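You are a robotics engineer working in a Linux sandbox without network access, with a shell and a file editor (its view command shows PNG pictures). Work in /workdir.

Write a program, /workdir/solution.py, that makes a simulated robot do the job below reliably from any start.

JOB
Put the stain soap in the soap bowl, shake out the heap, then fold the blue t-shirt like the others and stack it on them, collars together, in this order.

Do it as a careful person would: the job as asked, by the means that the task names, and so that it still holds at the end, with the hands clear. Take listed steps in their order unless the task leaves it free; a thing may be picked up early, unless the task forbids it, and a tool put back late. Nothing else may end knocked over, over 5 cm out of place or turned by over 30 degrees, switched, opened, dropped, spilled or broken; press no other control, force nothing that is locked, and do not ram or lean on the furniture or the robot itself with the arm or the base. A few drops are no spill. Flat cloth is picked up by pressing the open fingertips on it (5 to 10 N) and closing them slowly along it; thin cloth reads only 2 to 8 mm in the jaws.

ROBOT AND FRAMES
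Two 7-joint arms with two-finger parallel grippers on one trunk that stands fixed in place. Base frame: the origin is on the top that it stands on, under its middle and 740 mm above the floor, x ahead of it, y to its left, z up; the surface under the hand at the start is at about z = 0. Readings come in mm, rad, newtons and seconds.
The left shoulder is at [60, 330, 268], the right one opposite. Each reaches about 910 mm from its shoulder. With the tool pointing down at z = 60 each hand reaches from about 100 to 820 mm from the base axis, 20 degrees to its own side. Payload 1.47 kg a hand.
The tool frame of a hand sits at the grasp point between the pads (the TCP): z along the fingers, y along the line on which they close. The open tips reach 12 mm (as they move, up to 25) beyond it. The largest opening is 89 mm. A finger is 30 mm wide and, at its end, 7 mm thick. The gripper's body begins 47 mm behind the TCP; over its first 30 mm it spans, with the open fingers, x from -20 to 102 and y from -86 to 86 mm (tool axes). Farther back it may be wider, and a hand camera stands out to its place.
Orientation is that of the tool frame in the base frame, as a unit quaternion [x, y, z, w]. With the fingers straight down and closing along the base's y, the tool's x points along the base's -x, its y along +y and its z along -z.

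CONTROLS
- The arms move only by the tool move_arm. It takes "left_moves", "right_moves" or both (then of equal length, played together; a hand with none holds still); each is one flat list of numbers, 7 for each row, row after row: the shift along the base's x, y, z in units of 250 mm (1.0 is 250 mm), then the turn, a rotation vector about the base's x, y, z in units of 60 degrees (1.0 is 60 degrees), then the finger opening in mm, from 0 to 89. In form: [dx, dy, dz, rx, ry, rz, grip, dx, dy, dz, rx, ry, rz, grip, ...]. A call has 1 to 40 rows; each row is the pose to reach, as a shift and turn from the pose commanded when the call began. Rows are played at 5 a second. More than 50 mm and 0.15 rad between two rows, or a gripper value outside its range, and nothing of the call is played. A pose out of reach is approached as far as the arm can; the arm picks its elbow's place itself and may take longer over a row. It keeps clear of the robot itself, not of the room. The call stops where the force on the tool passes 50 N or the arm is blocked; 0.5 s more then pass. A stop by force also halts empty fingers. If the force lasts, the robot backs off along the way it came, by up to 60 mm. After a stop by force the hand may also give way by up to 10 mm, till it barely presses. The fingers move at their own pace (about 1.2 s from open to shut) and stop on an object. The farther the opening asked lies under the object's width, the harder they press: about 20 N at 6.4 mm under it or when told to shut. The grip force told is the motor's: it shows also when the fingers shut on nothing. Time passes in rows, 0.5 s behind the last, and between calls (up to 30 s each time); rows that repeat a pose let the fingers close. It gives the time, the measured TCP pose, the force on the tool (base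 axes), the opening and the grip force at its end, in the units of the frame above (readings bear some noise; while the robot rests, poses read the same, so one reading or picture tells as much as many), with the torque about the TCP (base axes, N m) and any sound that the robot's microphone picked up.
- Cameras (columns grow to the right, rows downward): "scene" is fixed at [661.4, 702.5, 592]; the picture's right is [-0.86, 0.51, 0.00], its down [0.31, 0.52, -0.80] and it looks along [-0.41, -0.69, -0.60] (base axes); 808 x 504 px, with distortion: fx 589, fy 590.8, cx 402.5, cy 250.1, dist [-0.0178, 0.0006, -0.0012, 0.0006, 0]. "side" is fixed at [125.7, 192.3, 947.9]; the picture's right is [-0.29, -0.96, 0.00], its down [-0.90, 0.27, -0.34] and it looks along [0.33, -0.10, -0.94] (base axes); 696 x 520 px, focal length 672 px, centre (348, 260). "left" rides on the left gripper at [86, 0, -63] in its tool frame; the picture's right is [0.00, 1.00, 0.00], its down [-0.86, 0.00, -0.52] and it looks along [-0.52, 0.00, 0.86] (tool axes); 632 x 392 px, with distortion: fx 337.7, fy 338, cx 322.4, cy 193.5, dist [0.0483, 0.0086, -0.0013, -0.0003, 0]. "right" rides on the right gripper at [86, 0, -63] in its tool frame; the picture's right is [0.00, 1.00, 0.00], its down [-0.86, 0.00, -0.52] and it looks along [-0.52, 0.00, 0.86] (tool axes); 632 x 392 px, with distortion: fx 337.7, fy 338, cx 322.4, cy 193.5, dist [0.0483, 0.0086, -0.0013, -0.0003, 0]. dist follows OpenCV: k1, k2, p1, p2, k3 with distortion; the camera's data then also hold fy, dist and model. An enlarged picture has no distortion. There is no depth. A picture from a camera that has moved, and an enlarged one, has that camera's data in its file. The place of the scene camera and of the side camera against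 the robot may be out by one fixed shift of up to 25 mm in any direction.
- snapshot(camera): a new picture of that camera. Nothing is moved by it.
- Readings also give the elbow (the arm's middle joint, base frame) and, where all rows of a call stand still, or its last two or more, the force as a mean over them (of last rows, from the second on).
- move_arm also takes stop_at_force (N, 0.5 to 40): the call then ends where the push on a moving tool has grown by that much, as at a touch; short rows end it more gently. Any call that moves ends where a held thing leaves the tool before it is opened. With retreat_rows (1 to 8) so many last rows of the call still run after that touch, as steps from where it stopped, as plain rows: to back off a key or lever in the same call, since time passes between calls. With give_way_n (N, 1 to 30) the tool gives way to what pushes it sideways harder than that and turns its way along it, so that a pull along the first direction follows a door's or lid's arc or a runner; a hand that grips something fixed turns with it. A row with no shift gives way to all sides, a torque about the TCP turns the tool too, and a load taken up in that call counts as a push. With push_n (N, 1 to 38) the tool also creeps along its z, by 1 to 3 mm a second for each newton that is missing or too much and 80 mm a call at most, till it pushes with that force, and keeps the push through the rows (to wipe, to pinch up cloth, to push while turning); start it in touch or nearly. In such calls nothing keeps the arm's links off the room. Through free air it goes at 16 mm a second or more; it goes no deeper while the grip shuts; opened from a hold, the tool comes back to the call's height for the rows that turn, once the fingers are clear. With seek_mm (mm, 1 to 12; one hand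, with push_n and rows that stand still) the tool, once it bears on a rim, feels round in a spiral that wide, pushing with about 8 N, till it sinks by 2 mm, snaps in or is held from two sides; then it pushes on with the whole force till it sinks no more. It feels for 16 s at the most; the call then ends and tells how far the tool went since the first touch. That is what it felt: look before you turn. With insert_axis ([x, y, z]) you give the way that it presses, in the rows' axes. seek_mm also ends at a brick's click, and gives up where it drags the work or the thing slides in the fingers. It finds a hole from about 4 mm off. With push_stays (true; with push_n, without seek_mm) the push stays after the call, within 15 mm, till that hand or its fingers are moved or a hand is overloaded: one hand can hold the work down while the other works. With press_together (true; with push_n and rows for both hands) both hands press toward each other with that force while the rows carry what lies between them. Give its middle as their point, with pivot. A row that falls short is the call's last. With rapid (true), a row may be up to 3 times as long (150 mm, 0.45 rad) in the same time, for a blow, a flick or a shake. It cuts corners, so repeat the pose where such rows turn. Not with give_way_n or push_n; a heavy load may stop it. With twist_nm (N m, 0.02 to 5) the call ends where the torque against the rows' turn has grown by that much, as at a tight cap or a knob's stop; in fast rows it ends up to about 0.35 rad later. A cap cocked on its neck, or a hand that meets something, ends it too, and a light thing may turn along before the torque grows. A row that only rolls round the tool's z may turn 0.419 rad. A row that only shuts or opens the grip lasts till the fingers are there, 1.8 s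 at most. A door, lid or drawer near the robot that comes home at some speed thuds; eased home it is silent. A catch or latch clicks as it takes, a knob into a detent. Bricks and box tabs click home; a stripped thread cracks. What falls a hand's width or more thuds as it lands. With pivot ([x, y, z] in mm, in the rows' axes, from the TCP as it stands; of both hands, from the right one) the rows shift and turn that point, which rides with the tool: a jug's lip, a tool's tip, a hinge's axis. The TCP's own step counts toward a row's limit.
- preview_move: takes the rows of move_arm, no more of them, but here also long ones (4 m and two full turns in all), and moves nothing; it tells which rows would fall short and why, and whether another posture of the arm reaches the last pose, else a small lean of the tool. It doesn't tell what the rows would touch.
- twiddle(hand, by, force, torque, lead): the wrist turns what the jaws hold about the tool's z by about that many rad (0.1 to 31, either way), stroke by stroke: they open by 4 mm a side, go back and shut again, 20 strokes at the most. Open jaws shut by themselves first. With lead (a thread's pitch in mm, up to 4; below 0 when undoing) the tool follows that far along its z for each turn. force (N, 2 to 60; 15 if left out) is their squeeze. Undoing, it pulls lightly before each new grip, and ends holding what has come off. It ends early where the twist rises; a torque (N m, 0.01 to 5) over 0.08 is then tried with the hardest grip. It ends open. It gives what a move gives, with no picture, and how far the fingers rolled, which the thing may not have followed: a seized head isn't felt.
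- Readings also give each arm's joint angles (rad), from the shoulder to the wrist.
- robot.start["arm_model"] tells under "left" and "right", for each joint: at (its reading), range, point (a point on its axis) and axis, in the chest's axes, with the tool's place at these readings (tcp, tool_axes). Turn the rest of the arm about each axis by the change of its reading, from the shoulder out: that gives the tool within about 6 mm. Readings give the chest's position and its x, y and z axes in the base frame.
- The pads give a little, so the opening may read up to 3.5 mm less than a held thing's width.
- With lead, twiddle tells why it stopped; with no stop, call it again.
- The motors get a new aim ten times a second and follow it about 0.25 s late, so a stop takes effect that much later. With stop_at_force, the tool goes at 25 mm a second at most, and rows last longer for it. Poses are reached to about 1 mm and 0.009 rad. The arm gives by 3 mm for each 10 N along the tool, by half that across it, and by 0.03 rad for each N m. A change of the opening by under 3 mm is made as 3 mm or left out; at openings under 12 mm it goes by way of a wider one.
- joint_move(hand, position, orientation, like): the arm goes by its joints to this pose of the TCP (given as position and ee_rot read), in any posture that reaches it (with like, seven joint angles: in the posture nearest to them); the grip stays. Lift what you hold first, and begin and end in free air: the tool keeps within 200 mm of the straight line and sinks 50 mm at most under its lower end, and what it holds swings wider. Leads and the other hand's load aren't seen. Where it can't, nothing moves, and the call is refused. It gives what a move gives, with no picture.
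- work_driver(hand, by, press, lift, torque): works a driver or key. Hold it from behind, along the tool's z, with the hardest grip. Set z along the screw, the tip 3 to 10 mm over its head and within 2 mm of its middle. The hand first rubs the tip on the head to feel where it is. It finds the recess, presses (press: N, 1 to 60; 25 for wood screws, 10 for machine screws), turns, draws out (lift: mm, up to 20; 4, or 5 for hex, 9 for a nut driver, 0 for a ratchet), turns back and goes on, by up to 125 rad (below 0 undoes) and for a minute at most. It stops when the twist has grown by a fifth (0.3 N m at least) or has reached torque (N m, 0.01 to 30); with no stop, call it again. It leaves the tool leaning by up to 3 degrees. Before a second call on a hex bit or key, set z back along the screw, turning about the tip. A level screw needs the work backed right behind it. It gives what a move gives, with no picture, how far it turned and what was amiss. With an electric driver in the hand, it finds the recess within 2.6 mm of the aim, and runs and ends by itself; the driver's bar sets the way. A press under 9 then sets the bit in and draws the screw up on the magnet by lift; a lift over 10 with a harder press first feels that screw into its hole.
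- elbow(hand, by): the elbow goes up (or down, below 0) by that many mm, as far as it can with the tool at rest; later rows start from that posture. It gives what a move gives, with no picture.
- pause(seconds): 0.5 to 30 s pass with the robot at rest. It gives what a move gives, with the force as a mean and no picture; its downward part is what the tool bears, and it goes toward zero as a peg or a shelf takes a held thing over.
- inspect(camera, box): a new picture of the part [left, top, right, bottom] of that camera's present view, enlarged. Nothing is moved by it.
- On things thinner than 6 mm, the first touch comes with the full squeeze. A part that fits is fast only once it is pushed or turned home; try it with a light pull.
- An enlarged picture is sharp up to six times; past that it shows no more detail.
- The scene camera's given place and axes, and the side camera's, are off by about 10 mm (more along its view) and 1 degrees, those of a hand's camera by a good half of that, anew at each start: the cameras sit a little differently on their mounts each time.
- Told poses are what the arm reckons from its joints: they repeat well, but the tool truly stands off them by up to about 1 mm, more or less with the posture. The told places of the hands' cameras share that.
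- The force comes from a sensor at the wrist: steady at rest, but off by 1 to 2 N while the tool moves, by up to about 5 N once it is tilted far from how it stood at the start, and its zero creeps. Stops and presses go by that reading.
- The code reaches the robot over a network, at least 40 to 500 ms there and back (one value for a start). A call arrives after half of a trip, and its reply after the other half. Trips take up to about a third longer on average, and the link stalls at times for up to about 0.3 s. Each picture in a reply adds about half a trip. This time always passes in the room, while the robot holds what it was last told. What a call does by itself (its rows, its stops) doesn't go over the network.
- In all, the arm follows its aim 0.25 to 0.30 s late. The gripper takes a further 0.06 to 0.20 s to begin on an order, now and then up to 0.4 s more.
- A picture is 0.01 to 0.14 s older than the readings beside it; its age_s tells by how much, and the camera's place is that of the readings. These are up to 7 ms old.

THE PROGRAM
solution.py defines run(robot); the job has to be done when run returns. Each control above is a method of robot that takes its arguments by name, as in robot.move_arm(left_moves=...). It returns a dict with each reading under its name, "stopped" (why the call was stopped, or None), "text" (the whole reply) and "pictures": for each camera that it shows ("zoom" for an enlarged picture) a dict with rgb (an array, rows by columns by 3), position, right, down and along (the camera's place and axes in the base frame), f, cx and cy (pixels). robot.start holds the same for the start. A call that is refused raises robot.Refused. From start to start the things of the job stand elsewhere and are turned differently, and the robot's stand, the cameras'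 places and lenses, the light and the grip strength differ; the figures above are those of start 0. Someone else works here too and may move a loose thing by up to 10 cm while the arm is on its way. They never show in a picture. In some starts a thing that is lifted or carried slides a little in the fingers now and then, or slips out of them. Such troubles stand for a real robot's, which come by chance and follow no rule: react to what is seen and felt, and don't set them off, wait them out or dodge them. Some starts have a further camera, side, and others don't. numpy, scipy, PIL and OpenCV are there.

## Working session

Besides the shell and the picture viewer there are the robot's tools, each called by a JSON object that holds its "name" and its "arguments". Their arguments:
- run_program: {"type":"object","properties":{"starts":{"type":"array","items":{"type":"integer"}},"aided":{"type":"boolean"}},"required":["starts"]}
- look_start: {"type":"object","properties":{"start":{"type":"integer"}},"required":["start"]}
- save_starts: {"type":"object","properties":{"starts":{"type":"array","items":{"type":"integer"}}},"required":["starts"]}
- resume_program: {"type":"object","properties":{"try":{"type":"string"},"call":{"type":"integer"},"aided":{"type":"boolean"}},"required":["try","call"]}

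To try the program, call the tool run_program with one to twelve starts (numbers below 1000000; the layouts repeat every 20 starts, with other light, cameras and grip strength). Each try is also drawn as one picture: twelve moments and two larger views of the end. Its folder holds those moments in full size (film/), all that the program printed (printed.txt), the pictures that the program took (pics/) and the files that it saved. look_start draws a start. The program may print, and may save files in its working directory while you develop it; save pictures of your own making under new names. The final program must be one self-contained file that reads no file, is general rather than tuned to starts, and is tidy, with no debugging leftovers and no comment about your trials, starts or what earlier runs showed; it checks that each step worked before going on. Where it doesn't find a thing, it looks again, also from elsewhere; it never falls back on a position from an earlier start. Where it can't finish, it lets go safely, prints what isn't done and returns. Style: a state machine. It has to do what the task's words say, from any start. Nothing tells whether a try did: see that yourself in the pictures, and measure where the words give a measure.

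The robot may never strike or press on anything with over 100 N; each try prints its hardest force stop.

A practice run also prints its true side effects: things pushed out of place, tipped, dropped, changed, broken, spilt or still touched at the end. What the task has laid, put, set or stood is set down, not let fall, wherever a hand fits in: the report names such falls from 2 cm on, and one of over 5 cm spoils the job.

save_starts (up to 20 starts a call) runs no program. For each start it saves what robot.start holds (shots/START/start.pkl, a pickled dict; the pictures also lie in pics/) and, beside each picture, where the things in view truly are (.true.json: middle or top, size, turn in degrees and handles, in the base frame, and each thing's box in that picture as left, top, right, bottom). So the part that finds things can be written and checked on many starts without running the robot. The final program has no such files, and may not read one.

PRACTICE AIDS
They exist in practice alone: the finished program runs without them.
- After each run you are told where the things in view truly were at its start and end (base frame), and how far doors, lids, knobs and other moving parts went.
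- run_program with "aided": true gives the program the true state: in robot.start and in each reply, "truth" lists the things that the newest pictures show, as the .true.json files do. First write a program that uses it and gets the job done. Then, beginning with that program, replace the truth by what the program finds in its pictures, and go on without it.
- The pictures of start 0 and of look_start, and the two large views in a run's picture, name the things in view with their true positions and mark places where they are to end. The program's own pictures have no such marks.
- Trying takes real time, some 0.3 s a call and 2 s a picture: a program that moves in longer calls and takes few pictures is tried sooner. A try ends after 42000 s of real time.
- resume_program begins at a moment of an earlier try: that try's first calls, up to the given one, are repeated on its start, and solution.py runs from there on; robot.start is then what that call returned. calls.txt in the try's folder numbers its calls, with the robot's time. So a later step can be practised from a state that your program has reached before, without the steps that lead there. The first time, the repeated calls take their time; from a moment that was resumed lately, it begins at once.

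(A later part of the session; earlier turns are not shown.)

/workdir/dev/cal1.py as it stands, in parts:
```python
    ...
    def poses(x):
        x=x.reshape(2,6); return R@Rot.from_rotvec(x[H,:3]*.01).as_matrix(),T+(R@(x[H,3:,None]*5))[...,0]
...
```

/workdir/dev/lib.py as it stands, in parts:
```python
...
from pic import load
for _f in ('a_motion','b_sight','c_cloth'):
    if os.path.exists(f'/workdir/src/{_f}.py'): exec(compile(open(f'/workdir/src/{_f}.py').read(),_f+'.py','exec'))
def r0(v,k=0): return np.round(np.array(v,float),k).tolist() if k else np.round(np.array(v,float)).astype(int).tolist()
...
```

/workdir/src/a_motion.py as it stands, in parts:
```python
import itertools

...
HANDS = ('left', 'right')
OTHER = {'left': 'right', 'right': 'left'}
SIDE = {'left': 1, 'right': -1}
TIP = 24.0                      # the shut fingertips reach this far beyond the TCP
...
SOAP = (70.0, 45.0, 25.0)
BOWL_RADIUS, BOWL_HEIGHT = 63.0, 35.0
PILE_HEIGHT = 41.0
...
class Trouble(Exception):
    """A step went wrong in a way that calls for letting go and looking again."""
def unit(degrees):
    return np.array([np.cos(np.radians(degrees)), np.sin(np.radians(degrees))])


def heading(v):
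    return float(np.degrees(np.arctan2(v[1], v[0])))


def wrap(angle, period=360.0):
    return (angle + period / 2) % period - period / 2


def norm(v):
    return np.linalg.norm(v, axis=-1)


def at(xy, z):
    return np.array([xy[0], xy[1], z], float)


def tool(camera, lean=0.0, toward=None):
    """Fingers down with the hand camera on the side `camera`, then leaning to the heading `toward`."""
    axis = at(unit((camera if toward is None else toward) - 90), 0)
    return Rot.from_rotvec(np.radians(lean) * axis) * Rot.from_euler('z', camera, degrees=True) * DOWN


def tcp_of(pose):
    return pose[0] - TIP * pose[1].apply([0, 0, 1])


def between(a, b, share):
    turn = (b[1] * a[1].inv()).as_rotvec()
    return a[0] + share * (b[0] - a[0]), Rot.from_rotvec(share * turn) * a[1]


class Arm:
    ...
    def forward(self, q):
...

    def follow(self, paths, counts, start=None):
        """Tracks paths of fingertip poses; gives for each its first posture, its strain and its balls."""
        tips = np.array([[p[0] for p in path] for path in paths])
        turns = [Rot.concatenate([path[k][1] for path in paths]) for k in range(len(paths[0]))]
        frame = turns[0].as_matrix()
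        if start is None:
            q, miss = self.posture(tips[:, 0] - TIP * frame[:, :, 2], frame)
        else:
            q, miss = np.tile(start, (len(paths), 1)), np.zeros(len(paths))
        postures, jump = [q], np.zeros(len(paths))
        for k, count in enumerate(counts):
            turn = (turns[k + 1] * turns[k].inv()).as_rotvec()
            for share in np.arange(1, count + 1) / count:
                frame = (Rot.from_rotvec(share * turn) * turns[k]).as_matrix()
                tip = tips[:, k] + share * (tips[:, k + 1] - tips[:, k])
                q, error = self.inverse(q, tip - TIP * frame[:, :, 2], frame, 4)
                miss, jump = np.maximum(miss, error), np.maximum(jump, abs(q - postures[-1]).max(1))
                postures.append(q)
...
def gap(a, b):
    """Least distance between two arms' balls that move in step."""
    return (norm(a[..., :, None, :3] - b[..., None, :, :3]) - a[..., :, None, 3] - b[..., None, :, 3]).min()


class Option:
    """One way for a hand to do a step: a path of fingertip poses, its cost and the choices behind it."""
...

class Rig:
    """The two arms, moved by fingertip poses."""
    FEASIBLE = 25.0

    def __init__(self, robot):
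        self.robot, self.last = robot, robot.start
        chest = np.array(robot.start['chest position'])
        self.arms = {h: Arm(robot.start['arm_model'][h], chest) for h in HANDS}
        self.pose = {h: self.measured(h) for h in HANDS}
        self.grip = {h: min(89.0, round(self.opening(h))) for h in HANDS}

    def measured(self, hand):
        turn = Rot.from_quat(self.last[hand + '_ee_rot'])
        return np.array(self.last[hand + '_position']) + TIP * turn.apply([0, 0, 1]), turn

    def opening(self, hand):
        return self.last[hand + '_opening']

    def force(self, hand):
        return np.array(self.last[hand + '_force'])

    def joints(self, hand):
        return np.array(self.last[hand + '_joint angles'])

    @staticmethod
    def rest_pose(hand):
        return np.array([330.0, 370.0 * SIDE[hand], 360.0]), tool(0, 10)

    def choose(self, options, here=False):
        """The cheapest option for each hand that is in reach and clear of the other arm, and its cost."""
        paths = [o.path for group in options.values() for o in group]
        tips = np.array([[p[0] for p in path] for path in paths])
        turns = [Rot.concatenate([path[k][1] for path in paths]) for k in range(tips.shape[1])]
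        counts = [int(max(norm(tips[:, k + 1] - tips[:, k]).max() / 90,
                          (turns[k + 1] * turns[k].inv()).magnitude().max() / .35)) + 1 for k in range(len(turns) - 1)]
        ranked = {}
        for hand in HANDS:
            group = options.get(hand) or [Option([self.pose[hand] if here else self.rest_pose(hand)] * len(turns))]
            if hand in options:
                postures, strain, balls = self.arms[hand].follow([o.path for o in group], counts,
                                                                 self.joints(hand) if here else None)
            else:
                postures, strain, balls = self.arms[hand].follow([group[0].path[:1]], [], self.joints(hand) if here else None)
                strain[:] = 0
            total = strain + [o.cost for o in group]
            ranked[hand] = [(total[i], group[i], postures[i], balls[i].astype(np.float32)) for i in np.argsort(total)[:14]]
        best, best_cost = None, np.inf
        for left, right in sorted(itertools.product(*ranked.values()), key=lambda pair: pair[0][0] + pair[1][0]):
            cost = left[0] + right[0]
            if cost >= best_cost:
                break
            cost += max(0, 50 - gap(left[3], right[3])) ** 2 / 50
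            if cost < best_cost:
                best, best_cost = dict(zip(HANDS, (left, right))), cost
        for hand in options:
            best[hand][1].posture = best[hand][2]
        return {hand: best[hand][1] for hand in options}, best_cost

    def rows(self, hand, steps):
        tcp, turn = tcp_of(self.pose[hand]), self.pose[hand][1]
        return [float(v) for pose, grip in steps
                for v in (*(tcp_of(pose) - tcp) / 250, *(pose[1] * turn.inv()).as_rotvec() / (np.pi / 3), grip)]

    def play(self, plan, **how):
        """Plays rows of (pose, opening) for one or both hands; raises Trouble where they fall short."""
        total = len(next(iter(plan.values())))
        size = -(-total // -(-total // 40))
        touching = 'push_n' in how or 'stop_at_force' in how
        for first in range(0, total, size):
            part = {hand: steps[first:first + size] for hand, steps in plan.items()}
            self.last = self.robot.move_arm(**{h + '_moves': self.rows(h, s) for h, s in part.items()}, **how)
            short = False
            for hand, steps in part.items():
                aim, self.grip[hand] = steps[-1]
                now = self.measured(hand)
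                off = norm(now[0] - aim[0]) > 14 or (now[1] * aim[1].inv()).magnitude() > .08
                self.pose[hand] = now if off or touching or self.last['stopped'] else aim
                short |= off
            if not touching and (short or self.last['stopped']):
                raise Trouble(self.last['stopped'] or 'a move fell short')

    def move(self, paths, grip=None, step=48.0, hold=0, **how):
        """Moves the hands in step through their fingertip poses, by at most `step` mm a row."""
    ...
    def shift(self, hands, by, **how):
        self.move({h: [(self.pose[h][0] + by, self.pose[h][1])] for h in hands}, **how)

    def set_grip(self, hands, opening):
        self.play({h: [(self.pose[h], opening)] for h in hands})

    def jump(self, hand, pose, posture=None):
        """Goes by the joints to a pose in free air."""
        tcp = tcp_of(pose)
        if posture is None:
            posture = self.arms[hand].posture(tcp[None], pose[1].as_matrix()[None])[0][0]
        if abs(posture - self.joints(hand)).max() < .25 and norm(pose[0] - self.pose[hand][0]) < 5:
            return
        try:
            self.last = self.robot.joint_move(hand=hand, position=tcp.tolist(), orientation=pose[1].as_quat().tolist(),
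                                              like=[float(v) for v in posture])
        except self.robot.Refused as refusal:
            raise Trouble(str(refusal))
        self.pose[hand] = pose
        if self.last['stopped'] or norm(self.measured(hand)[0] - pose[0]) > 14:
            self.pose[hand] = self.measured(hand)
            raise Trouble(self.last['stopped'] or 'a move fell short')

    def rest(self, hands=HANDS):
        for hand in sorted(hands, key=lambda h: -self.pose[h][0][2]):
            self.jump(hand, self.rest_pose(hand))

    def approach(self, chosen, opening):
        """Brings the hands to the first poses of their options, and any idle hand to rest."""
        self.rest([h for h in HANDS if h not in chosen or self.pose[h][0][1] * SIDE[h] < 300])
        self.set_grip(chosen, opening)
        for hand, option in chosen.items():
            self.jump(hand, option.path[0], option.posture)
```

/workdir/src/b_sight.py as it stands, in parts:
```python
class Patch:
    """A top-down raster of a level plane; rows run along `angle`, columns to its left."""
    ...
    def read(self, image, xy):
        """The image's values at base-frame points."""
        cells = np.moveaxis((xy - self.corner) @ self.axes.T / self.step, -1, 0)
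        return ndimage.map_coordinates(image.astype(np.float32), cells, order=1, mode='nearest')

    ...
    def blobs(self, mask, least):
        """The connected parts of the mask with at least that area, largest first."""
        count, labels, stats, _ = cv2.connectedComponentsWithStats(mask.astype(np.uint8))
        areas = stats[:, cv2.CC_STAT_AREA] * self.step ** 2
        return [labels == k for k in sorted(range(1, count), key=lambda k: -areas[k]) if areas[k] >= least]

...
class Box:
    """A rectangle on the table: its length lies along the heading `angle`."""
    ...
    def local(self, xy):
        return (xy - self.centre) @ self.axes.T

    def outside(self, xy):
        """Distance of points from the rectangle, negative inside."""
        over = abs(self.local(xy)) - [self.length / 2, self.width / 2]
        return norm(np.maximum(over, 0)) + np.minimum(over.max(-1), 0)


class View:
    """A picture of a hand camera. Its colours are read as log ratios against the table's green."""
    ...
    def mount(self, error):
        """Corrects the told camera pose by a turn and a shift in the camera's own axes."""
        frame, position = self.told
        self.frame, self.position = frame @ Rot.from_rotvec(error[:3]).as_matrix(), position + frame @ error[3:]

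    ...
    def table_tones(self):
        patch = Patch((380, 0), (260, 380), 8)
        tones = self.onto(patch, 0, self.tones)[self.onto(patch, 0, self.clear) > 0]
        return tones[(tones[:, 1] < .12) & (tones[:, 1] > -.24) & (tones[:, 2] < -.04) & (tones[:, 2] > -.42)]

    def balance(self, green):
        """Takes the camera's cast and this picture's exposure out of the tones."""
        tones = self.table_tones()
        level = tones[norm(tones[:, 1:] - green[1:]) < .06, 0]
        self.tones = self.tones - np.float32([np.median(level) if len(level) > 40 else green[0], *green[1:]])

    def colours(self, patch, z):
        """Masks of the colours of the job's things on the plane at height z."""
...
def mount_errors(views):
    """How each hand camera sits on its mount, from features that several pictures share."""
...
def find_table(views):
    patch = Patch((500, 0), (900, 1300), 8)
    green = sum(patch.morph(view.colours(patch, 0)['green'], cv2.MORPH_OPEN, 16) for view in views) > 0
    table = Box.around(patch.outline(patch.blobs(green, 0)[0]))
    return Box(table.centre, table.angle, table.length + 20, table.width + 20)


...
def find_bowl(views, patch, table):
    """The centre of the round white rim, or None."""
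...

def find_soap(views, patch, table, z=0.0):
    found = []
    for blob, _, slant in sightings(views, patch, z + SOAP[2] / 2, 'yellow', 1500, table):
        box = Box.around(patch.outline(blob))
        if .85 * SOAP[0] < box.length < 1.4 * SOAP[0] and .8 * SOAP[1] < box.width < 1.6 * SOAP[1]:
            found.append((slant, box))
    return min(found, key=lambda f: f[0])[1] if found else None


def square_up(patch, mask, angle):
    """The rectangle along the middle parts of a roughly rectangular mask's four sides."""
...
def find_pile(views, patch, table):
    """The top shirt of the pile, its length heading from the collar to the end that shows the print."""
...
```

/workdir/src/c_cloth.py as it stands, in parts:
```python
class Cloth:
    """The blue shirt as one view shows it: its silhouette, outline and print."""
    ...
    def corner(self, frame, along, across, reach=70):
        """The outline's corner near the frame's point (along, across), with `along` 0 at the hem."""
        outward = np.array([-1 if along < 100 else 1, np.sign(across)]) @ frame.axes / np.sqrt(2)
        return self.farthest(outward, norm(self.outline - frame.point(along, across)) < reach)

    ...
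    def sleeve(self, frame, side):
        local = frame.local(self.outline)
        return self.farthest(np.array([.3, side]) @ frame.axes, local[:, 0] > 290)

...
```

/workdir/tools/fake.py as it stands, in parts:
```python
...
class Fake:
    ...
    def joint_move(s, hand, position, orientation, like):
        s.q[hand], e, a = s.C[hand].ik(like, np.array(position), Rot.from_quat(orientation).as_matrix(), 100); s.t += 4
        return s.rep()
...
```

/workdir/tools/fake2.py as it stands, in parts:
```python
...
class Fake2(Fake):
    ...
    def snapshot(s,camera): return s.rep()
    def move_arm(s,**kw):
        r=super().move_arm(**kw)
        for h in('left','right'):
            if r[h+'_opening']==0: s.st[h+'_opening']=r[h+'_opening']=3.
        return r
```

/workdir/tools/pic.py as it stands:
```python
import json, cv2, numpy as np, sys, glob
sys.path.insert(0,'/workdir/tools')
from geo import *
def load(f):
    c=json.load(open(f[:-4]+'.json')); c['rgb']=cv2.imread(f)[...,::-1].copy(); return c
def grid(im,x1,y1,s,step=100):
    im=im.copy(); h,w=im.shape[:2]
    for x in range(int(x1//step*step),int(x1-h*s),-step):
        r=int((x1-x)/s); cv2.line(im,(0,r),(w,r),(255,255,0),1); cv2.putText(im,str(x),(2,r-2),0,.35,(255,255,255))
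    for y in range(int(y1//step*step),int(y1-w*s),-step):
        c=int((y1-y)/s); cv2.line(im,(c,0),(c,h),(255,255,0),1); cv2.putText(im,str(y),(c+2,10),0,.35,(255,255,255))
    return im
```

View /workdir/view/m.jpg

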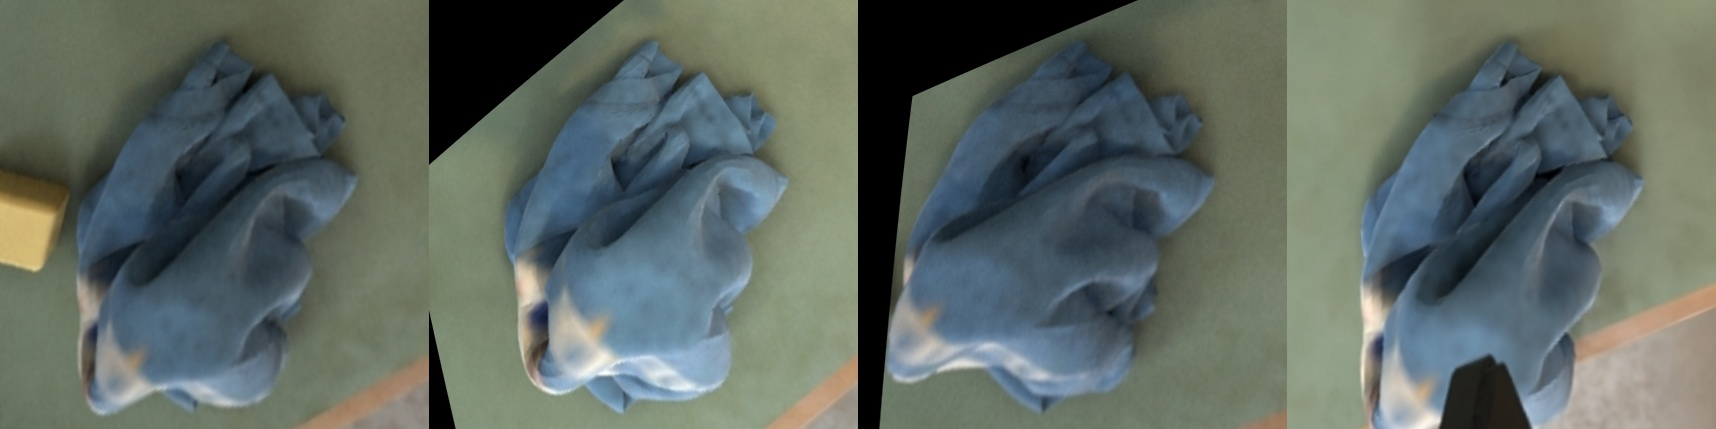

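```bash
cd /workdir && python3 - <<'E'
s=open('src/a_motion.py').read()
s=s.replace('''class Rig:
    """The two arms, moved by fingertip poses."""
    FEASIBLE = 25.0
''','''class Plan:
    """The options chosen for the working hands, and where an idle hand waits."""

    def __init__(self, options, idle, cost):
        self.options, self.idle, self.cost = options, idle, cost
        self.hands = list(options)

    def part(self, first, last=None):
        return {hand: option.path[first:last] for hand, option in self.options.items()}


def cheapest(plans):
    return min(plans, key=lambda plan: plan.cost, default=Plan({}, {}, np.inf))


class Rig:
    """The two arms, moved by fingertip poses."""
''')
a=s.index("    @staticmethod\n    def rest_pose"); b=s.index("    def rows(")
s=s[:a]+'''    @staticmethod
    def rest_pose(hand, aside=False):
        if aside:
            return np.array([250.0, 540.0 * SIDE[hand], 400.0]), tool(45 * SIDE[hand], 10)
        return np.array([330.0, 390.0 * SIDE[hand], 380.0]), tool(10 * SIDE[hand], 10)

    def choose(self, options):
        """The cheapest Plan whose options are in reach and keep the arms clear of each other."""
        paths = [o.path for group in options.values() for o in group]
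        tips = np.array([[p[0] for p in path] for path in paths])
        turns = [Rot.concatenate([path[k][1] for path in paths]) for k in range(tips.shape[1])]
        counts = [int(max(norm(tips[:, k + 1] - tips[:, k]).max() / 90,
                          (turns[k + 1] * turns[k].inv()).magnitude().max() / .35)) + 1 for k in range(len(turns) - 1)]
        ranked = []
        for hand in HANDS:
            group = options.get(hand) or [Option([self.rest_pose(hand, aside)], float(aside)) for aside in (False, True)]
            postures, strain, balls = self.arms[hand].follow([o.path for o in group], counts if hand in options else [])
            total = strain + [o.cost for o in group]
            ranked.append([(total[i], group[i], postures[i], balls[i].astype(np.float32)) for i in np.argsort(total)[:14]])
        best, best_cost = None, np.inf
        for left, right in sorted(itertools.product(*ranked), key=lambda pair: pair[0][0] + pair[1][0]):
            cost = left[0] + right[0]
            if cost >= best_cost:
                break
            cost += max(0, 60 - gap(left[3], right[3])) ** 2 / 70
            if cost < best_cost:
                best, best_cost = dict(zip(HANDS, (left, right))), cost
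        for _, option, posture, _ in best.values():
            option.posture = posture
        return Plan({h: best[h][1] for h in options}, {h: best[h][1] for h in HANDS if h not in options}, best_cost)

    def assign(self, jobs, options):
        """Deals the jobs out to the hands in the cheapest way; options(hand, job) lists the ways to do one."""
        return cheapest(self.choose({hand: options(hand, job) for hand, job in zip(order, jobs)})
                        for order in itertools.permutations(HANDS, len(jobs)))

'''+s[b:]
a=s.index("    def jump(")
s=s[:a]+'''    def jump(self, hand, pose, posture=None):
        """Goes by the joints to a pose in free air; by rows along the same way where that is refused."""
        arm, tcp = self.arms[hand], tcp_of(pose)
        if posture is None:
            posture = arm.posture(tcp[None], pose[1].as_matrix()[None])[0][0]
        if abs(posture - self.joints(hand)).max() < .25 and norm(pose[0] - self.pose[hand][0]) < 5:
            return
        try:
            self.last = self.robot.joint_move(hand=hand, position=tcp.tolist(), orientation=pose[1].as_quat().tolist(),
                                              like=[float(v) for v in posture])
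        except self.robot.Refused:
            tcps, frames, _, _ = arm.forward(np.linspace(self.joints(hand), posture, 8)[1:-1])
            tips = tcps + TIP * frames[:, :, 2]
            tips[:, 2] = np.maximum(tips[:, 2], min(pose[0][2], self.pose[hand][0][2]))
            return self.move({hand: list(zip(tips, Rot.from_matrix(frames))) + [pose]})
        self.pose[hand] = pose
        if self.last['stopped'] or norm(self.measured(hand)[0] - pose[0]) > 14:
            self.pose[hand] = self.measured(hand)
            raise Trouble(self.last['stopped'] or 'a move fell short')

    def rest(self, hands=HANDS):
        for hand in sorted(hands, key=lambda h: -self.pose[h][0][2]):
            self.jump(hand, self.rest_pose(hand))

    def approach(self, plan, opening):
        """Brings the working hands to their first poses, by way of their own sides, and an idle hand to rest."""
        if len(plan.hands) == 2 or all(self.pose[h][0][2] < 350 for h in HANDS):
            self.rest()
        for hand, option in plan.idle.items():
            if norm(self.pose[OTHER[hand]][0] - option.path[0][0]) < 330:
                self.rest(plan.hands)
            self.jump(hand, option.path[0], option.posture)
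        if any(abs(self.grip[h] - opening) > 2 for h in plan.hands):
            self.set_grip(plan.hands, opening)
        for hand, option in plan.options.items():
            self.jump(hand, option.path[0], option.posture)
'''
s=s.replace("""            self.last = self.robot.move_arm(**{h + '_moves': self.rows(h, s) for h, s in part.items()}, **how)
""","""            try:
                self.last = self.robot.move_arm(**{h + '_moves': self.rows(h, s) for h, s in part.items()}, **how)
            except self.robot.Refused as refusal:
                raise Trouble(str(refusal))
""")
s=s.replace("def follow(self, paths, counts, start=None):","def follow(self, paths, counts):").replace("""        if start is None:
            q, miss = self.posture(tips[:, 0] - TIP * frame[:, :, 2], frame)
        else:
            q, miss = np.tile(start, (len(paths), 1)), np.zeros(len(paths))
""","""        q, miss = self.posture(tips[:, 0] - TIP * frame[:, :, 2], frame)
""")
open('src/a_motion.py','w').write(s)

s=open('src/b_sight.py').read()
s=s.replace("""        if .85 * SOAP[0] < box.length < 1.4 * SOAP[0] and .8 * SOAP[1] < box.width < 1.6 * SOAP[1]:""","""        if .6 * SOAP[0] < box.length < 1.5 * SOAP[0] and .8 * SOAP[2] < box.width < 1.6 * SOAP[1]:""").replace("'yellow', 1500, table","'yellow', 900, table").replace("def find_soap(views, patch, table, z=0.0):","def find_soap(views, patch, table):").replace("z + SOAP[2] / 2","SOAP[2] / 2")
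s+='''

class Eyes:
    """Takes pictures with the hand cameras, once these are calibrated on a round of views."""
    ROUND = (((380, 330, 560), 0, 31), ((400, 20, 560), -70, 31), ((480, 330, 420), 55, 31), ((480, 200, 480), 0, 58))

    def __init__(self, rig):
        self.rig, self.green, self.errors, self.table = rig, None, None, None

    def shoot(self, hand):
        view = View(hand, self.rig.robot.snapshot(camera=hand)['pictures'][hand], self.rig.opening(hand))
        if self.errors:
            view.balance(self.green[hand])
            view.mount(self.errors[hand])
        return view

    def look_round(self, offset=0.0):
        """Views of the whole table from both hands; the first round also calibrates the cameras."""
        views = [] if self.errors else [self.shoot(hand) for hand in HANDS]
        self.rig.rest()
        for hand in HANDS:
            if self.rig.grip[hand] < 85:
                self.rig.set_grip([hand], 89)
            for (x, y, z), camera, lean in self.ROUND:
                self.rig.jump(hand, (np.array([x - offset, y * SIDE[hand], z], float), tool(camera * SIDE[hand], lean)))
                views.append(self.shoot(hand))
            self.rig.rest([hand])
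        if not self.errors:
            self.green = {h: np.median(np.concatenate([v.table_tones() for v in views if v.hand == h]), 0) for h in HANDS}
            for view in views:
                view.balance(self.green[view.hand])
            self.errors = mount_errors(views)
            for view in views:
                view.mount(self.errors[view.hand])
            self.table = find_table(views)
        return views

    def above(self, xy, height=690.0, angle=0.0):
        """A view from as straight above the point as a hand gets, the picture's top toward `angle` if it can."""
        def options(hand, _):
            out, found = xy - self.rig.arms[hand].base, []
            for back, lower, turn in itertools.product((0, 100, 200, 300), (0, 70), (0, 30, -30, 60, -60, 90, -90)):
                if back and turn:
                    continue
                pose = tool(heading(out) if back else angle + turn, 31 + np.degrees(np.arctan2(back, height - lower)))
                camera = at(xy - back * out / norm(out), height - lower)
                found.append(Option([(camera - pose.apply([86, 0, -63 - TIP]), pose)],
                                    back / 15 + lower / 20 + abs(turn) / 20 + norm(out) / 150))
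            return found

        plan = self.rig.assign([xy], options)
        self.rig.approach(plan, 89)
        return self.shoot(plan.hands[0])
'''
open('src/b_sight.py','w').write(s)
E
cat > src/d_hands.py <<'E'


LEANS = ((0, 0), (20, 2), (35, 6), (-15, 3))        # leans of the tool about the closing line, with their costs
FEASIBLE = 40.0                                     # a plan that costs more is not carried out


class Style:
    """How cloth is pinched and let go; lengths in mm."""

    def __init__(self, bite, slant=0.0, thick=3.0, land=12.0, loss=0.0, follow=45.0, trail=0.0):
        self.bite, self.slant = bite, slant         # the jaws' opening; their angle to the way the cloth is taken
        self.thick, self.land = thick, land         # the cloth's height at the pinch; the fingertips' at the end
        self.loss = loss                            # the length that the pinch gathers up
        self.follow, self.trail = follow, trail     # how far the loosened fingers go on; how they lean back then

    def pinch(self, corner, out, side=None):
        """The point and closing heading for an edge facing `out`, by a corner on its `side` if there is one."""
        inset, share = self.bite / 2 - 7, self.slant / 90
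        if side is None:
            return corner - (inset + share * (12 - inset)) * out, heading(out) + self.slant
        closing = np.cos(np.radians(self.slant)) * out + np.sin(np.radians(self.slant)) * side
        return corner - (inset + share * (14 - inset)) * out - (18 + share * (inset - 18)) * side, heading(closing)


HEAP = Style(45, thick=15, land=14, follow=0)
HEM_LAY = Style(45, land=12)
FLAP_HEM = Style(45, land=12, loss=15)
FLAP_SLEEVE = Style(45, thick=5, land=20, loss=32)
HALF = Style(45, slant=45, thick=10, land=24, loss=15)
TOW = Style(65, thick=18, land=PILE_HEIGHT + 12, loss=16)
TOW_HEIGHT = 110.0


def touching(xy, z, turn, opening=0.0):
    """The pose in which the lowest corner of a fingertip is at height z."""
    x, y, _ = abs(turn.as_matrix()[2])
    return at(xy, z + 13 * x + (opening / 2 + 5) * y), turn


def leaving(xy, way, turn, style):
    """The last poses of a path: down, on along `way` while the cloth slides out, and up."""
    end = xy + style.follow * way
    return [touching(xy, style.land, turn, 16), touching(end, style.land + 3, turn, 16), (at(end, style.land + 110), turn)]


class Hands:
    """Plans and carries out the ways of handling the shirt."""

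    def __init__(self, rig):
        self.rig = rig

    def take(self, plan, styles):
        """Presses the open fingertips on the cloth and shuts them."""
        rig, styles = self.rig, dict(zip(plan.hands, styles))
        rig.approach(plan, max(style.bite for style in styles.values()))
        rig.move({h: [(o.path[1][0] + [0, 0, styles[h].thick + 4], o.path[1][1])] for h, o in plan.options.items()})
        wait = 4 + int(max(style.thick for style in styles.values()) / 4)
        rig.play({h: [(rig.pose[h], rig.grip[h])] * wait + [(rig.pose[h], 0)] for h in plan.hands}, push_n=7)
        self.check_hold(plan)

    def check_hold(self, plan):
        if min(self.rig.opening(hand) for hand in plan.hands) < .8:
            raise Trouble('no cloth in the jaws')

    def release(self, ends):
        """Loosens the jaws at the first of three poses, lets the cloth slide out up to the second and rises."""
        self.rig.play({h: [(path[0], 16), (between(*path[:2], .5), 16), (path[1], 16), (path[1], 30)]
                       + [(between(*path[1:], k / 3), 30) for k in (1, 2, 3)] for h, path in ends.items()})

    @staticmethod
    def lay_path(hand, way, spot, span, style):
        """Picks up a point, hangs the shirt out and draws it down over the table toward the spot."""
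        (point, _), camera, lean, turn, pitch, last_lean, far = way
        first, high, last = tool(camera, lean), tool(camera + turn, pitch, spot.angle), tool(camera + turn, last_lean)
        over = lambda along, z: at(spot.point(along, SIDE[hand] * span / 2), z)
        return [(at(point, 170), first), touching(point, 0, first), (at(point, 170), first), (over(250, 610), high),
                (over(far, 540), high), (over(far - 40, 420), high), (over(250, 170), tool(camera + turn, 20, spot.angle)),
                (over(80, 50), last)] + leaving(over(10, 0)[:2], -spot.axes[0], last, style)

    def plan_lay(self, pinches, spot, style, span=None):
        """With a span the two pinches are the hem's corners; without, they are any two points."""
        def options(hand, pinch):
            other = pinches[1] if pinch is pinches[0] else pinches[0]
            turn, found = wrap(spot.angle + 90 - heading(SIDE[hand] * (pinch[0] - other[0]))), []
            for flip, (lean, cost), (last, more), pitch, extra, far in itertools.product(
                    (90, -90), LEANS, LEANS[::3], (40, 58), (0,) if span else (0, 45, -45), (540, 460) if span else (480,)):
                way = pinch, pinch[1] + flip, lean, turn + extra, pitch, last, far
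                cost += more + abs(extra) / 20 + (540 - far) / 20 * bool(span) + max(abs(turn) - 110, 0)
                found.append(Option(self.lay_path(hand, way, spot, span or 400, style), cost, way=way))
            return found

        plan = self.rig.assign(pinches, options)
        far = min(option.way[-1] for option in plan.options.values())
        for option in plan.options.values():
            option.way = *option.way[:-1], far
        return plan

    def lay(self, plan, spot, style, span=None):
        """Lifts the shirt by two points, pulls it taut, shakes it and lays it down."""
        rig = self.rig
        part = lambda width, first, last=None: {h: self.lay_path(h, o.way, spot, width, style)[first:last]
                                                for h, o in plan.options.items()}
        self.take(plan, [style] * 2)
        apart = lambda: norm(rig.pose['left'][0] - rig.pose['right'][0])
        rig.move(part(span or min(apart() + 70, 400), 2, 4), step=80)
        self.check_hold(plan)
        if not span:
            rig.move(part(480, 3, 4), stop_at_force=2.5)
            span = apart() - 15
        swings = [at(along * spot.axes[0], z) for along, z in ((0, 0), (70, -40), (-50, -10), (70, -40), (-50, -10), (70, -40), (0, 0))]
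        rig.play({h: [((pose[0] + swing, pose[1]), 0) for swing in swings] for h, (pose,) in part(span, 3, 4).items()}, rapid=True)
        self.check_hold(plan)
        rig.move(part(span, 4, 9), step=70)
        self.release(part(span, 8))

    def plan_fold(self, jobs):
        """Each job (pinch, landing point, style) takes cloth over a fold line in an arc."""
        def options(hand, job):
            (start, closing), end, style = job
            radius, way, found = norm(end - start) / 2, (end - start) / norm(end - start), []
            turn = -2 * wrap(closing - heading(way), 180) if 20 < style.slant < 70 else 0
            for flip, (lean, cost) in itertools.product((90, -90), LEANS):
                first = tool(closing + flip, lean)
                lasts = [(tool(closing + flip + turn, last), more + style.trail / 6) for last, more in LEANS]
                lasts += [(tool(closing + flip + turn, k * style.trail, heading(-way)), (1 - k) * style.trail / 6)
                          for k in (1, .6) if style.trail]
                for last, more in lasts:
                    arc = [(at(start + (end - start) * s, 8 + radius * k + style.land * s), between((start, first), (end, last), s)[1])
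                           for s, k in ((.12, .4), (.35, .7), (.6, .66), (.85, .3))]
                    path = [(at(start, 130), first), touching(start, 0, first)] + arc + leaving(end, way, last, style)
                    found.append(Option(path, cost + more, style=style))
            return found

        return self.rig.assign(jobs, options)

    def carry_out(self, plan):
        """Carries out a fold or a tow."""
        self.take(plan, [option.style for option in plan.options.values()])
        self.rig.move(plan.part(2, -2), step=35)
        self.check_hold(plan)
        self.release(plan.part(-3))

    @staticmethod
    def route(start, out, end, goal, lead, run):
        """A curve on which a packet that trails behind its pinch turns from the heading `out` to `goal`."""
        share, bend, length = np.linspace(0, 1, 49)[:, None], 0.0, norm(end - start)
        for _ in range(4):
            controls = start, start + lead * length * unit(out), end - run * length * unit(goal + bend), end
            points = sum(w * share ** k * (1 - share) ** (3 - k) * c for k, (w, c) in enumerate(zip((1, 3, 3, 1), controls)))
            headings, skew = [out], 0.0
            for step in np.diff(points, axis=0):
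                off = wrap(heading(step) - headings[-1])
                headings.append(headings[-1] + np.degrees(np.sin(np.radians(off)) * norm(step) / 110))
                skew = max(skew, abs(off) * min(1, length / 150))
            error = wrap(headings[-1] - goal)
            bend = np.clip(bend - 1.6 * error, -35, 35)
        return points, np.array(headings), error ** 2 / 8 + skew / 8 + max(skew - 60, 0)

    def plan_tow(self, packet, pile, hazard):
        """Draws the packet by the middle of one edge onto the pile; hazard(points) prices what is in the way."""
        def options(hand, edge):
            half = (packet.width if edge % 180 else packet.length) / 2
            out, goal, found = packet.angle + edge, pile.angle + edge, []
            start, _ = TOW.pinch(packet.centre + half * unit(out), unit(out))
            end = pile.centre + (norm(start - packet.centre) - TOW.loss) * unit(goal)
            routes = [self.route(start, out, end, goal, lead, run) for lead in (.1, .35) for run in (.3, .55)]
            for points, headings, cost in sorted(routes, key=lambda route: route[2] + hazard(route[0]))[:3]:
                cost += hazard(points) + {0: 3, 180: 8}.get(edge, 0)
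                for flip, (lean, more), extra in itertools.product((90, -90), LEANS[:3], (0, 12)):
                    def held(k):
                        away = points[k] - self.rig.arms[hand].base
                        return tool(headings[k] + flip, np.clip((norm(away) - 600) / 4.2, 0, 70) + extra, heading(away))

                    first, path = tool(out + flip, lean), []
                    for k in range(3, 48, 6):
                        left = norm(end - points[k])
                        z = min(25 + 1.2 * norm(points[k] - start), TOW.land + 12 + .45 * left, TOW_HEIGHT)
                        path.append(touching(points[k], max(z, TOW.land + 12) if pile.outside(points[k]) < 70 else z, held(k)))
                    path = [(at(start, 140), first), touching(start, 0, first)] + path + leaving(end, unit(goal), held(48), TOW)
                    found.append(Option(path, cost + more + extra / 6, style=TOW, edge=edge))
            return found

        toward = heading(pile.centre - packet.centre)
        edges = sorted((0, 90, 180, -90), key=lambda edge: abs(wrap(packet.angle + edge - toward)))[:2]
        return cheapest(self.rig.assign([edge], options) for edge in edges)
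E
cat > src/e_job.py <<'E'


SHIRT = [(0, 178), (250, 178), (280, 212), (365, 268), (450, 170), (490, 60)]       # half the flat outline, from the hem
HALF_WIDTH = 104.0


class Job:
    """The state machine: each state does one step, checks it and returns the next state."""
    MAX_STEPS, MAX_LIFTS = 45, 11

    def __init__(self, robot):
        self.rig = Rig(robot)
        self.eyes, self.hands = Eyes(self.rig), Hands(self.rig)
        self.soap = self.bowl = self.pile = self.cloth = self.spot = self.frame = None
        self.soap_done = self.stacked = False
        self.count = collections.Counter()

    def run(self):
        state = self.survey
        for _ in range(self.MAX_STEPS):
            try:
                state = state()
            except Trouble as trouble:
                print('Trouble in %s: %s' % (state.__name__, trouble))
                self.let_go()
                state = self.size_up if self.soap_done and state != self.survey else self.survey
            if state is None:
                break
        self.let_go()
        for done, what in ((self.soap_done, 'the soap is not in its bowl'), (self.stacked, 'the blue shirt is not neatly on the pile')):
            if not done:
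                print('Not done:', what)

    def attempt(self, name, limit):
        self.count[name] += 1
        return self.count[name] <= limit

    def let_go(self):
        """Sets down whatever the hands hold, and takes them clear."""
        rig = self.rig
        try:
            shut = [h for h in HANDS if rig.grip[h] < 14]
            holding = [h for h in shut if rig.opening(h) > .8]
            if holding and max(rig.pose[h][0][2] for h in holding) > 110:
                rig.move({h: [(at(rig.pose[h][0], 110), tool(heading(rig.pose[h][1].apply([1, 0, 0]))))] for h in holding})
            if holding and min(rig.pose[h][0][2] for h in holding) > 25:
                rig.move({h: [touching(rig.pose[h][0], 6, rig.pose[h][1])] for h in holding}, stop_at_force=4)
            if shut:
                rig.set_grip(shut, 58)
            low = [h for h in HANDS if rig.pose[h][0][2] < 120]
            if low:
                rig.shift(low, np.array([0, 0, 130.0]))
            rig.rest()
        except Trouble as trouble:
            print('Trouble in letting go:', trouble)

    def survey(self):
        if not self.attempt('survey', 5):
            return None
        views, table = self.eyes.look_round(25 * (self.count['survey'] - 1)), self.eyes.table
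        patch = Patch(table.centre, (table.length / 2, table.width / 2), 2.5, table.angle)
        self.bowl, self.soap, self.pile = (find(views, patch, table) for find in (find_bowl, find_soap, find_pile))
        blue = patch.blobs(sum(view.colours(patch, 20)['blue'].astype(int) for view in views) > 1, 8000)
        if self.bowl is None or not self.soap or not self.pile or not blue:
            return self.survey
        self.shirt_at = patch.xy[blue[0]].mean(0)
        self.soap_done = norm(self.soap.centre - self.bowl) < 35
        return self.size_up if self.soap_done else self.put_soap

    def plan_soap(self):
        soap, bowl, heap = self.soap, self.bowl, self.shirt_at
        across = unit(heading(bowl - soap.centre) + 90)
        vias = [(soap.centre + bowl) / 2 + k * across for k in (0, 80, -80, 160, -160)]
        via = min(vias, key=lambda p: max(220 - norm(p - heap), 0) + max(230 - p[0], 0) + max(self.eyes.table.outside(p) + 120, 0))
        passing = np.r_[np.linspace(soap.centre, via, 6)[1:], np.linspace(via, bowl, 6)]
        z = 110 if norm(passing - heap).min() > 170 else 185

        def options(hand, _):
            found = []
            for flip, (lean, cost), turn in itertools.product((0, 180), LEANS, (0, 45, -45, 90, -90, 135, -135)):
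                first, middle, last = (tool(soap.angle + flip + k * turn, lean) for k in (0, .5, 1))
                found.append(Option([(at(soap.centre, 190), first), touching(soap.centre, 4, first), (at(soap.centre, z), first),
                                     (at(via, z), middle), (at(bowl, 110), last), touching(bowl, 9, last)], cost + abs(turn) / 90))
            return found

        return self.rig.assign([soap], options)

    def put_soap(self):
        if not self.attempt('soap', 6):
            return None
        rig, table, plan = self.rig, self.eyes.table, self.plan_soap()
        (hand, option), = plan.options.items()
        _, grasp, lift, via, over, inside = option.path
        rig.approach(plan, 72)
        for z in (190, 50):
            if z < 190:
                rig.move({hand: [touching(self.soap.centre, z, grasp[1])]}, step=40)
            seen = find_soap([self.eyes.shoot(hand)], Patch(self.soap.centre, 180, 1.5), table)
            if not seen or norm(seen.centre - self.soap.centre) > 12 or abs(wrap(seen.angle - self.soap.angle, 180)) > 14:
                rig.move({hand: [lift]})
                return self.check_soap
            self.soap = seen if z == 190 else self.soap
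        rig.move({hand: [touching(self.soap.centre, 4, grasp[1])]}, stop_at_force=8)
        if rig.pose[hand][0][2] < grasp[0][2] + 10:
            rig.set_grip([hand], 10)
        if not 18 < rig.opening(hand) < 55:
            self.let_go()
            return self.check_soap
        try:
            rig.move({hand: [lift, via, over]})
            bowl = find_bowl([self.eyes.shoot(hand)], Patch(self.bowl, 200, 2.0), table)
            self.bowl = self.bowl if bowl is None else bowl
            rig.move({hand: [touching(self.bowl, 55, inside[1])]})
            rig.move({hand: [touching(self.bowl, 9, inside[1])]}, stop_at_force=4)
            rig.set_grip([hand], min(rig.opening(hand) + 13, 89))
            rig.shift([hand], np.array([0, 0, 130.0]))
        except Trouble as trouble:
            print('Trouble in carrying the soap:', trouble)
            self.let_go()
        return self.check_soap

    def check_soap(self):
        for place in (self.bowl, self.soap.centre):
            view, patch = self.eyes.above(place, 520), Patch(place, 400, 2.0)
            bowl, soap = find_bowl([view], patch, self.eyes.table), find_soap([view], patch, self.eyes.table)
            self.bowl = self.bowl if bowl is None else bowl
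            if soap:
                self.soap, self.soap_done = soap, norm(soap.centre - self.bowl) < 35
                return self.size_up if self.soap_done else self.put_soap
        return self.survey

    def look(self, z=4.0, height=690.0):
        """Looks at the shirt from above, again from another place if it isn't seen whole."""
        angle = self.frame.angle if self.frame else 0.0
        for turn in (0, 45, -45):
            self.cloth = Cloth(self.eyes.above(self.shirt_at, height, angle + turn), self.eyes.table, z)
            off, self.shirt_at = norm(self.cloth.centre - self.shirt_at), self.cloth.centre
            if self.cloth.whole and off < 150:
                break
            height = 690.0
        return self.cloth

    def hazard(self, points, clear=0.0):
        """The price of cloth at these points: off the table, or near the bowl or the robot's feet."""
        over = lambda x: np.maximum(x, 0).max(-1) ** 2 / 40
        return (over(self.eyes.table.outside(points) + clear + 5) + 2 * over(BOWL_RADIUS + 40 + clear - norm(points - self.bowl))
                + over(130 + clear - norm(points)) + sum(over(160 + clear - norm(points - arm.base)) for arm in self.rig.arms.values()))

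    def flap_jobs(self, frame, side, hem, sleeve, half=(HALF_WIDTH, HALF_WIDTH)):
        """The pinches that take the hem's corner and the sleeve over a line along the body."""
        out, jobs = side * frame.axes[1], []
        for point, beside, style, line in ((hem, -frame.axes[0], FLAP_HEM, half[0]), (sleeve, None, FLAP_SLEEVE, half[1])):
            pinch = style.pinch(point, out, beside)
            jobs.append((pinch, pinch[0] - (2 * ((pinch[0] - frame.centre) @ out - line) - style.loss) * out, style))
        return jobs

    @staticmethod
    def half_jobs(frame, length, shoulders):
        """The pinches that take both shoulders over to the hem."""
        jobs = []
        for side, shoulder in zip((1, -1), shoulders):
            pinch = HALF.pinch(shoulder, frame.axes[0], side * frame.axes[1])
            along, across = frame.local(pinch[0])
            jobs.append((pinch, frame.point(length - along + HALF.loss, across), HALF))
        return jobs

    @staticmethod
    def hem_pinches(frame, corners):
        pinches = [HEM_LAY.pinch(corner, -frame.axes[0], side * frame.axes[1]) for side, corner in zip((1, -1), corners)]
        return pinches, min(norm(pinches[0][0] - pinches[1][0]), 314)

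    def rehearse(self, spot):
        """What it would cost to lay, fold and stack the shirt with its hem at the spot."""
        hands, turned = self.hands, Box(spot.point(360, 0), spot.angle + 180, 0, 0)
        pinches, span = self.hem_pinches(turned, [turned.point(0, side * 176) for side in (1, -1)])
        cost = hands.plan_lay(pinches, spot, HEM_LAY, span).cost
        for side in (1, -1):
            jobs = self.flap_jobs(spot, side, spot.point(0, side * 176), spot.point(365, side * 255))
            cost += min(hands.plan_fold(jobs).cost, 25 + sum(hands.plan_fold([job]).cost for job in jobs))
        cost += hands.plan_fold(self.half_jobs(spot, 480, [spot.point(455, side * HALF_WIDTH) for side in (1, -1)])).cost
        return cost + self.plan_tow(Box(spot.point(120, 0), spot.angle, 240, 2 * HALF_WIDTH)).cost

    def plan_tow(self, packet):
        return self.hands.plan_tow(packet, self.pile, lambda points: self.hazard(points[:30], 60))

    def choose_spot(self):
        """Where to lay the shirt: clear of everything, and with every later step in reach."""
        half = np.array(SHIRT, float)
        corners = np.r_[half, half[::-1] * [1, -1], half[:1]]
        outline = np.concatenate([np.linspace(a, b, 4) for a, b in zip(corners, corners[1:])])
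        places = np.stack(np.meshgrid(np.arange(150, 520, 10.0), np.arange(-340, 340, 10.0)), -1).reshape(-1, 2)
        found = []
        for angle in range(-40, 101, 10):
            points = places[:, None] + outline @ [unit(angle), unit(angle + 90)]
            cost = (self.hazard(points) + np.maximum(25 - self.pile.outside(points), 0).max(1) ** 2 / 40
                    + (wrap(angle - self.pile.angle) / 15) ** 2 / 2 + (points.mean(1)[:, 1] / 120) ** 2 + ((places[:, 0] - 230) / 80) ** 2)
            for _ in range(3):
                best = cost.argmin()
                found.append((cost[best], Box(places[best], angle, 0, 0)))
                cost[norm(places - places[best]) < 45] = np.inf
        spot, least = None, np.inf
        for cost, candidate in sorted(found, key=lambda f: f[0])[:14]:
            if cost + 8 < least:
                cost += self.rehearse(candidate)
                spot, least = (candidate, cost) if cost < least else (spot, least)
        return spot

    def size_up(self):
        """Looks at how the shirt lies and picks the step that suits it."""
        self.spot = self.spot or self.choose_spot()
        cloth = self.look(height=690.0 if self.frame else 450.0)
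        body = cloth.body()
        if body and not body.face_up and abs(wrap(body.angle - self.spot.angle)) < 35:
            neck = cloth.neck(body)
            edges = cloth.edges(body, (60, 140, 220))
            if norm(neck - body.centre) > 435 and (edges[1] + edges[-1]).min() > 325:
                self.frame = Box(body.centre, heading(neck - body.centre), norm(neck - body.centre), body.width)
                self.count['flap'] = 0
                return self.fold_side
        if not self.attempt('lift', self.MAX_LIFTS):
            return None
        return self.lay_flat if body else self.shake_out

    def shake_out(self):
        def pinch(tip):
            return tip[0] - 17 * unit(tip[1]), tip[1] + 90

        for tips in self.cloth.tips()[:6]:
            plan = self.hands.plan_lay([pinch(tip) for tip in tips], self.spot, HEAP)
            if plan.cost < FEASIBLE:
                self.frame, self.shirt_at = self.spot, self.spot.point(200, 0)
                self.hands.lay(plan, self.spot, HEAP)
                return self.size_up
        raise Trouble('no two points of the shirt are in reach')

    def lay_flat(self):
        body = self.cloth.body()
        pinches, span = self.hem_pinches(body, [body.point(0, side * body.width / 2) for side in (1, -1)])
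        plan = self.hands.plan_lay(pinches, self.spot, HEM_LAY, span)
        if plan.cost > FEASIBLE:
            return self.shake_out
        self.frame, self.shirt_at = self.spot, self.spot.point(240, 0)
        self.hands.lay(plan, self.spot, HEM_LAY, span)
        return self.size_up

    def fold_side(self):
        """Folds in a side that is still out, with both hands at once where they can."""
        cloth, frame = self.cloth, self.frame
        edges = cloth.edges(frame, np.linspace(25, frame.length - 60, 12))
        out = {side: (edges[side][0] > HALF_WIDTH + 35, edges[side][7:].max() > HALF_WIDTH + 45) for side in (1, -1)}
        side = next((side for side in (1, -1) if any(out[side])), None)
        if not side:
            return self.fold_half
        if not self.attempt('flap', 5):
            return self.size_up
        other = edges[-side][[1, -2]] if not any(out[-side]) else np.full(2, HALF_WIDTH)
        jobs = self.flap_jobs(frame, side, frame.point(0, side * edges[side][0]), cloth.sleeve(frame, side),
                              HALF_WIDTH + np.clip((HALF_WIDTH - other) / 2, -6, 6))
        jobs = [job for job, needed in zip(jobs, out[side]) if needed]
        plan = self.hands.plan_fold(jobs)
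        if plan.cost > FEASIBLE:
            plan = self.hands.plan_fold(jobs[-1:])
        if plan.cost > FEASIBLE:
            raise Trouble('a side of the shirt is out of reach')
        self.hands.carry_out(plan)
        self.shirt_at = frame.point(frame.length / 2, 0)
        moved = norm(self.look(6).neck(frame) - frame.point(frame.length, 0))
        return self.fold_side if moved < 35 else self.size_up

    def fold_half(self):
        cloth = self.cloth
        strip = square_up(cloth.patch, cloth.mask, self.frame.angle)
        frame = Box(strip.point(-strip.length / 2, 0), strip.angle, 0, strip.width)
        length = frame.local(cloth.neck(frame))[0]
        plan = self.hands.plan_fold(self.half_jobs(frame, length, [cloth.corner(frame, length - 25, side * strip.width / 2) for side in (1, -1)]))
        if plan.cost > FEASIBLE:
            raise Trouble('the shoulders are out of reach')
        self.hands.carry_out(plan)
        self.frame, self.shirt_at = frame, frame.point(length / 4, 0)
        return self.stack

    def stack(self):
        pile = find_pile([self.eyes.above(self.pile.centre, 520)], Patch(self.pile.centre, 300, 2.0), self.eyes.table)
        self.pile = pile or self.pile
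        cloth = self.look(12, 520)
        plan = self.plan_tow(square_up(cloth.patch, cloth.mask, self.frame.angle))
        if plan.cost > 2 * FEASIBLE:
            raise Trouble('the pile is out of reach')
        self.frame, self.shirt_at = self.pile, self.pile.centre
        self.hands.carry_out(plan)
        return self.check_stack

    def check_stack(self):
        self.look(PILE_HEIGHT + 10, 520)
        self.stacked = True
        return None


def run(robot):
    Job(robot).run()
E
sed -i 's/^import itertools/import collections\nimport itertools/' src/a_motion.py
sed -i "s/('a_motion','b_sight','c_cloth')/('a_motion','b_sight','c_cloth','d_hands','e_job')/" dev/lib.py
cat > dev/t_spot.py <<'E'
exec(open('/workdir/dev/lib.py').read())
def layout(i):
    T={}
    for f in glob.glob(f'/workdir/shots/{i}/pics/*.true.json'):
        for t in json.load(open(f))['things']: T[t['name']]=t
    X={2:((120,-150),(900,200),90),12:((120,-150),(840,200),80),17:(None,(490,-400),0)}.get(i)
    bowl=np.array(T['soap bowl']['centre'][:2] if 'soap bowl' in T else X[0],float)
    r=T.get('folded red t-shirt'); pile=Box(r['centre'][:2],r['yaw']-90,230,205) if r else Box(X[1],X[2],230,205)
    ty={0:30,1:130,16:130,18:75,4:-25,6:-75,10:-75,19:-75,17:-75,7:-124,14:-124}.get(i,-172); tx=250 if i in(7,14,18) else 300
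    table=Box((tx,ty),90,1175,778) if i not in(2,12) else Box((520,15),0,1175,778)
    return T,bowl,pile,table
class R0:
    class Refused(Exception): pass
    def __init__(s,i): s.start=pickle.load(open(f'/workdir/shots/{i}/start.pkl','rb'))
def job(i):
    J=Job(R0(i)); T,J.bowl,J.pile,J.eyes.table=layout(i); return J,T
if __name__=='__main__':
  for i in [int(a) for a in sys.argv[1:]] or range(20):
    J,T=job(i); t=time.time(); s=J.choose_spot(); t=time.time()-t; C=[]; ch=J.rig.assign
    def spy(*a): p=ch(*a); C.append('%d%s'%(min(p.cost,999),''.join(h[0] for h in p.hands))); return p
    J.rig.assign=spy; c=J.rehearse(s); print(i,r0(s.centre),s.angle,'pile',r0([*J.pile.centre,J.pile.angle]),'cost',round(c),C,'%.0fs'%t)
E
python3 dev/t_spot.py
```

```text
0 [190, 40] 10 pile [483, -268, -11] cost 32 ['9rl', '2rl', '2r', '0l', '0lr', '0l', '0r', '4lr', '14r', '81r'] 19s
1 [210, -40] -20 pile [523, -167, -2] cost 32 ['10rl', '3lr', '0r', '2l', '2lr', '2l', '0r', '5lr', '10r', '279r'] 19s
2 [270, -160] 50 pile [900, 200, 90] cost 69 ['10rl', '3rl', '0l', '0r', '19rl', '0l', '2r', '7lr', '27l', '379l'] 21s
3 [210, -200] 30 pile [520, -513, 7] cost 69 ['21rl', '5rl', '2l', '0r', '51lr', '4r', '0r', '7lr', '4r', '999r'] 19s
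4 [190, 30] 10 pile [478, -323, -18] cost 28 ['10rl', '2rl', '2r', '0l', '0lr', '0l', '0r', '3lr', '12r', '60r'] 19s
5 [200, -70] 0 pile [491, -531, 24] cost 41 ['30rl', '0rl', '0r', '0l', '0lr', '0l', '0r', '7lr', '3r', '460r'] 19s
6 [190, 0] 0 pile [479, -396, -11] cost 21 ['11rl', '0rl', '0r', '0l', '0lr', '0l', '0r', '3lr', '6r', '71r'] 21s
7 [150, 0] 0 pile [429, -473, 21] cost 20 ['7rl', '3rl', '3r', '0l', '3lr', '3l', '0r', '3lr', '3r', '419r'] 21s
8 [190, -30] -10 pile [479, -518, -12] cost 23 ['10rl', '0rl', '0r', '0l', '2lr', '2l', '0r', '3lr', '6r', '45r'] 20s
9 [240, -150] 40 pile [479, -444, -18] cost 58 ['16rl', '3rl', '0l', '0r', '60rl', '0l', '0r', '7lr', '4r', '999r'] 20s
10 [200, 10] 10 pile [486, -386, 8] cost 16 ['9rl', '0rl', '0r', '0l', '0lr', '0l', '0r', '3lr', '2r', '198r'] 20s
11 [190, -10] 0 pile [513, -505, 12] cost 19 ['11rl', '0rl', '0r', '0l', '0lr', '0l', '0r', '3lr', '3r', '170r'] 20s
12 [270, -160] 50 pile [840, 200, 80] cost 60 ['10rl', '3rl', '0l', '0r', '19rl', '0l', '2r', '7lr', '18l', '29l'] 21s
13 [190, -60] 10 pile [476, -527, -5] cost 29 ['20rl', '0rl', '0r', '0l', '0lr', '0l', '0r', '3lr', '4r', '84r'] 20s
14 [150, -40] 0 pile [439, -479, -10] cost 41 ['19rl', '2rl', '2r', '0l', '4lr', '4l', '0r', '8lr', '6r', '67r'] 19s
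15 [200, 40] -20 pile [509, -480, 16] cost 29 ['10rl', '3rl', '0r', '0l', '2lr', '2r', '0r', '7lr', '5r', '233r'] 18s
16 [210, -30] -30 pile [509, -200, -20] cost 32 ['11rl', '1lr', '0r', '0r', '5lr', '4l', '0r', '8lr', '5r', '805l'] 18s
17 [190, 0] 10 pile [490, -400, 0] cost 19 ['10rl', '1rl', '1r', '0l', '0lr', '0l', '0r', '3lr', '3r', '115r'] 19s
18 [150, 20] 20 pile [448, -241, 29] cost 36 ['12rl', '15rl', '12l', '1l', '0lr', '0l', '0l', '5lr', '1r', '500r'] 11s
19 [190, 0] 10 pile [509, -409, -13] cost 21 ['10rl', '1rl', '1r', '0l', '0lr', '0l', '0r', '3lr', '5r', '52r'] 19s
```

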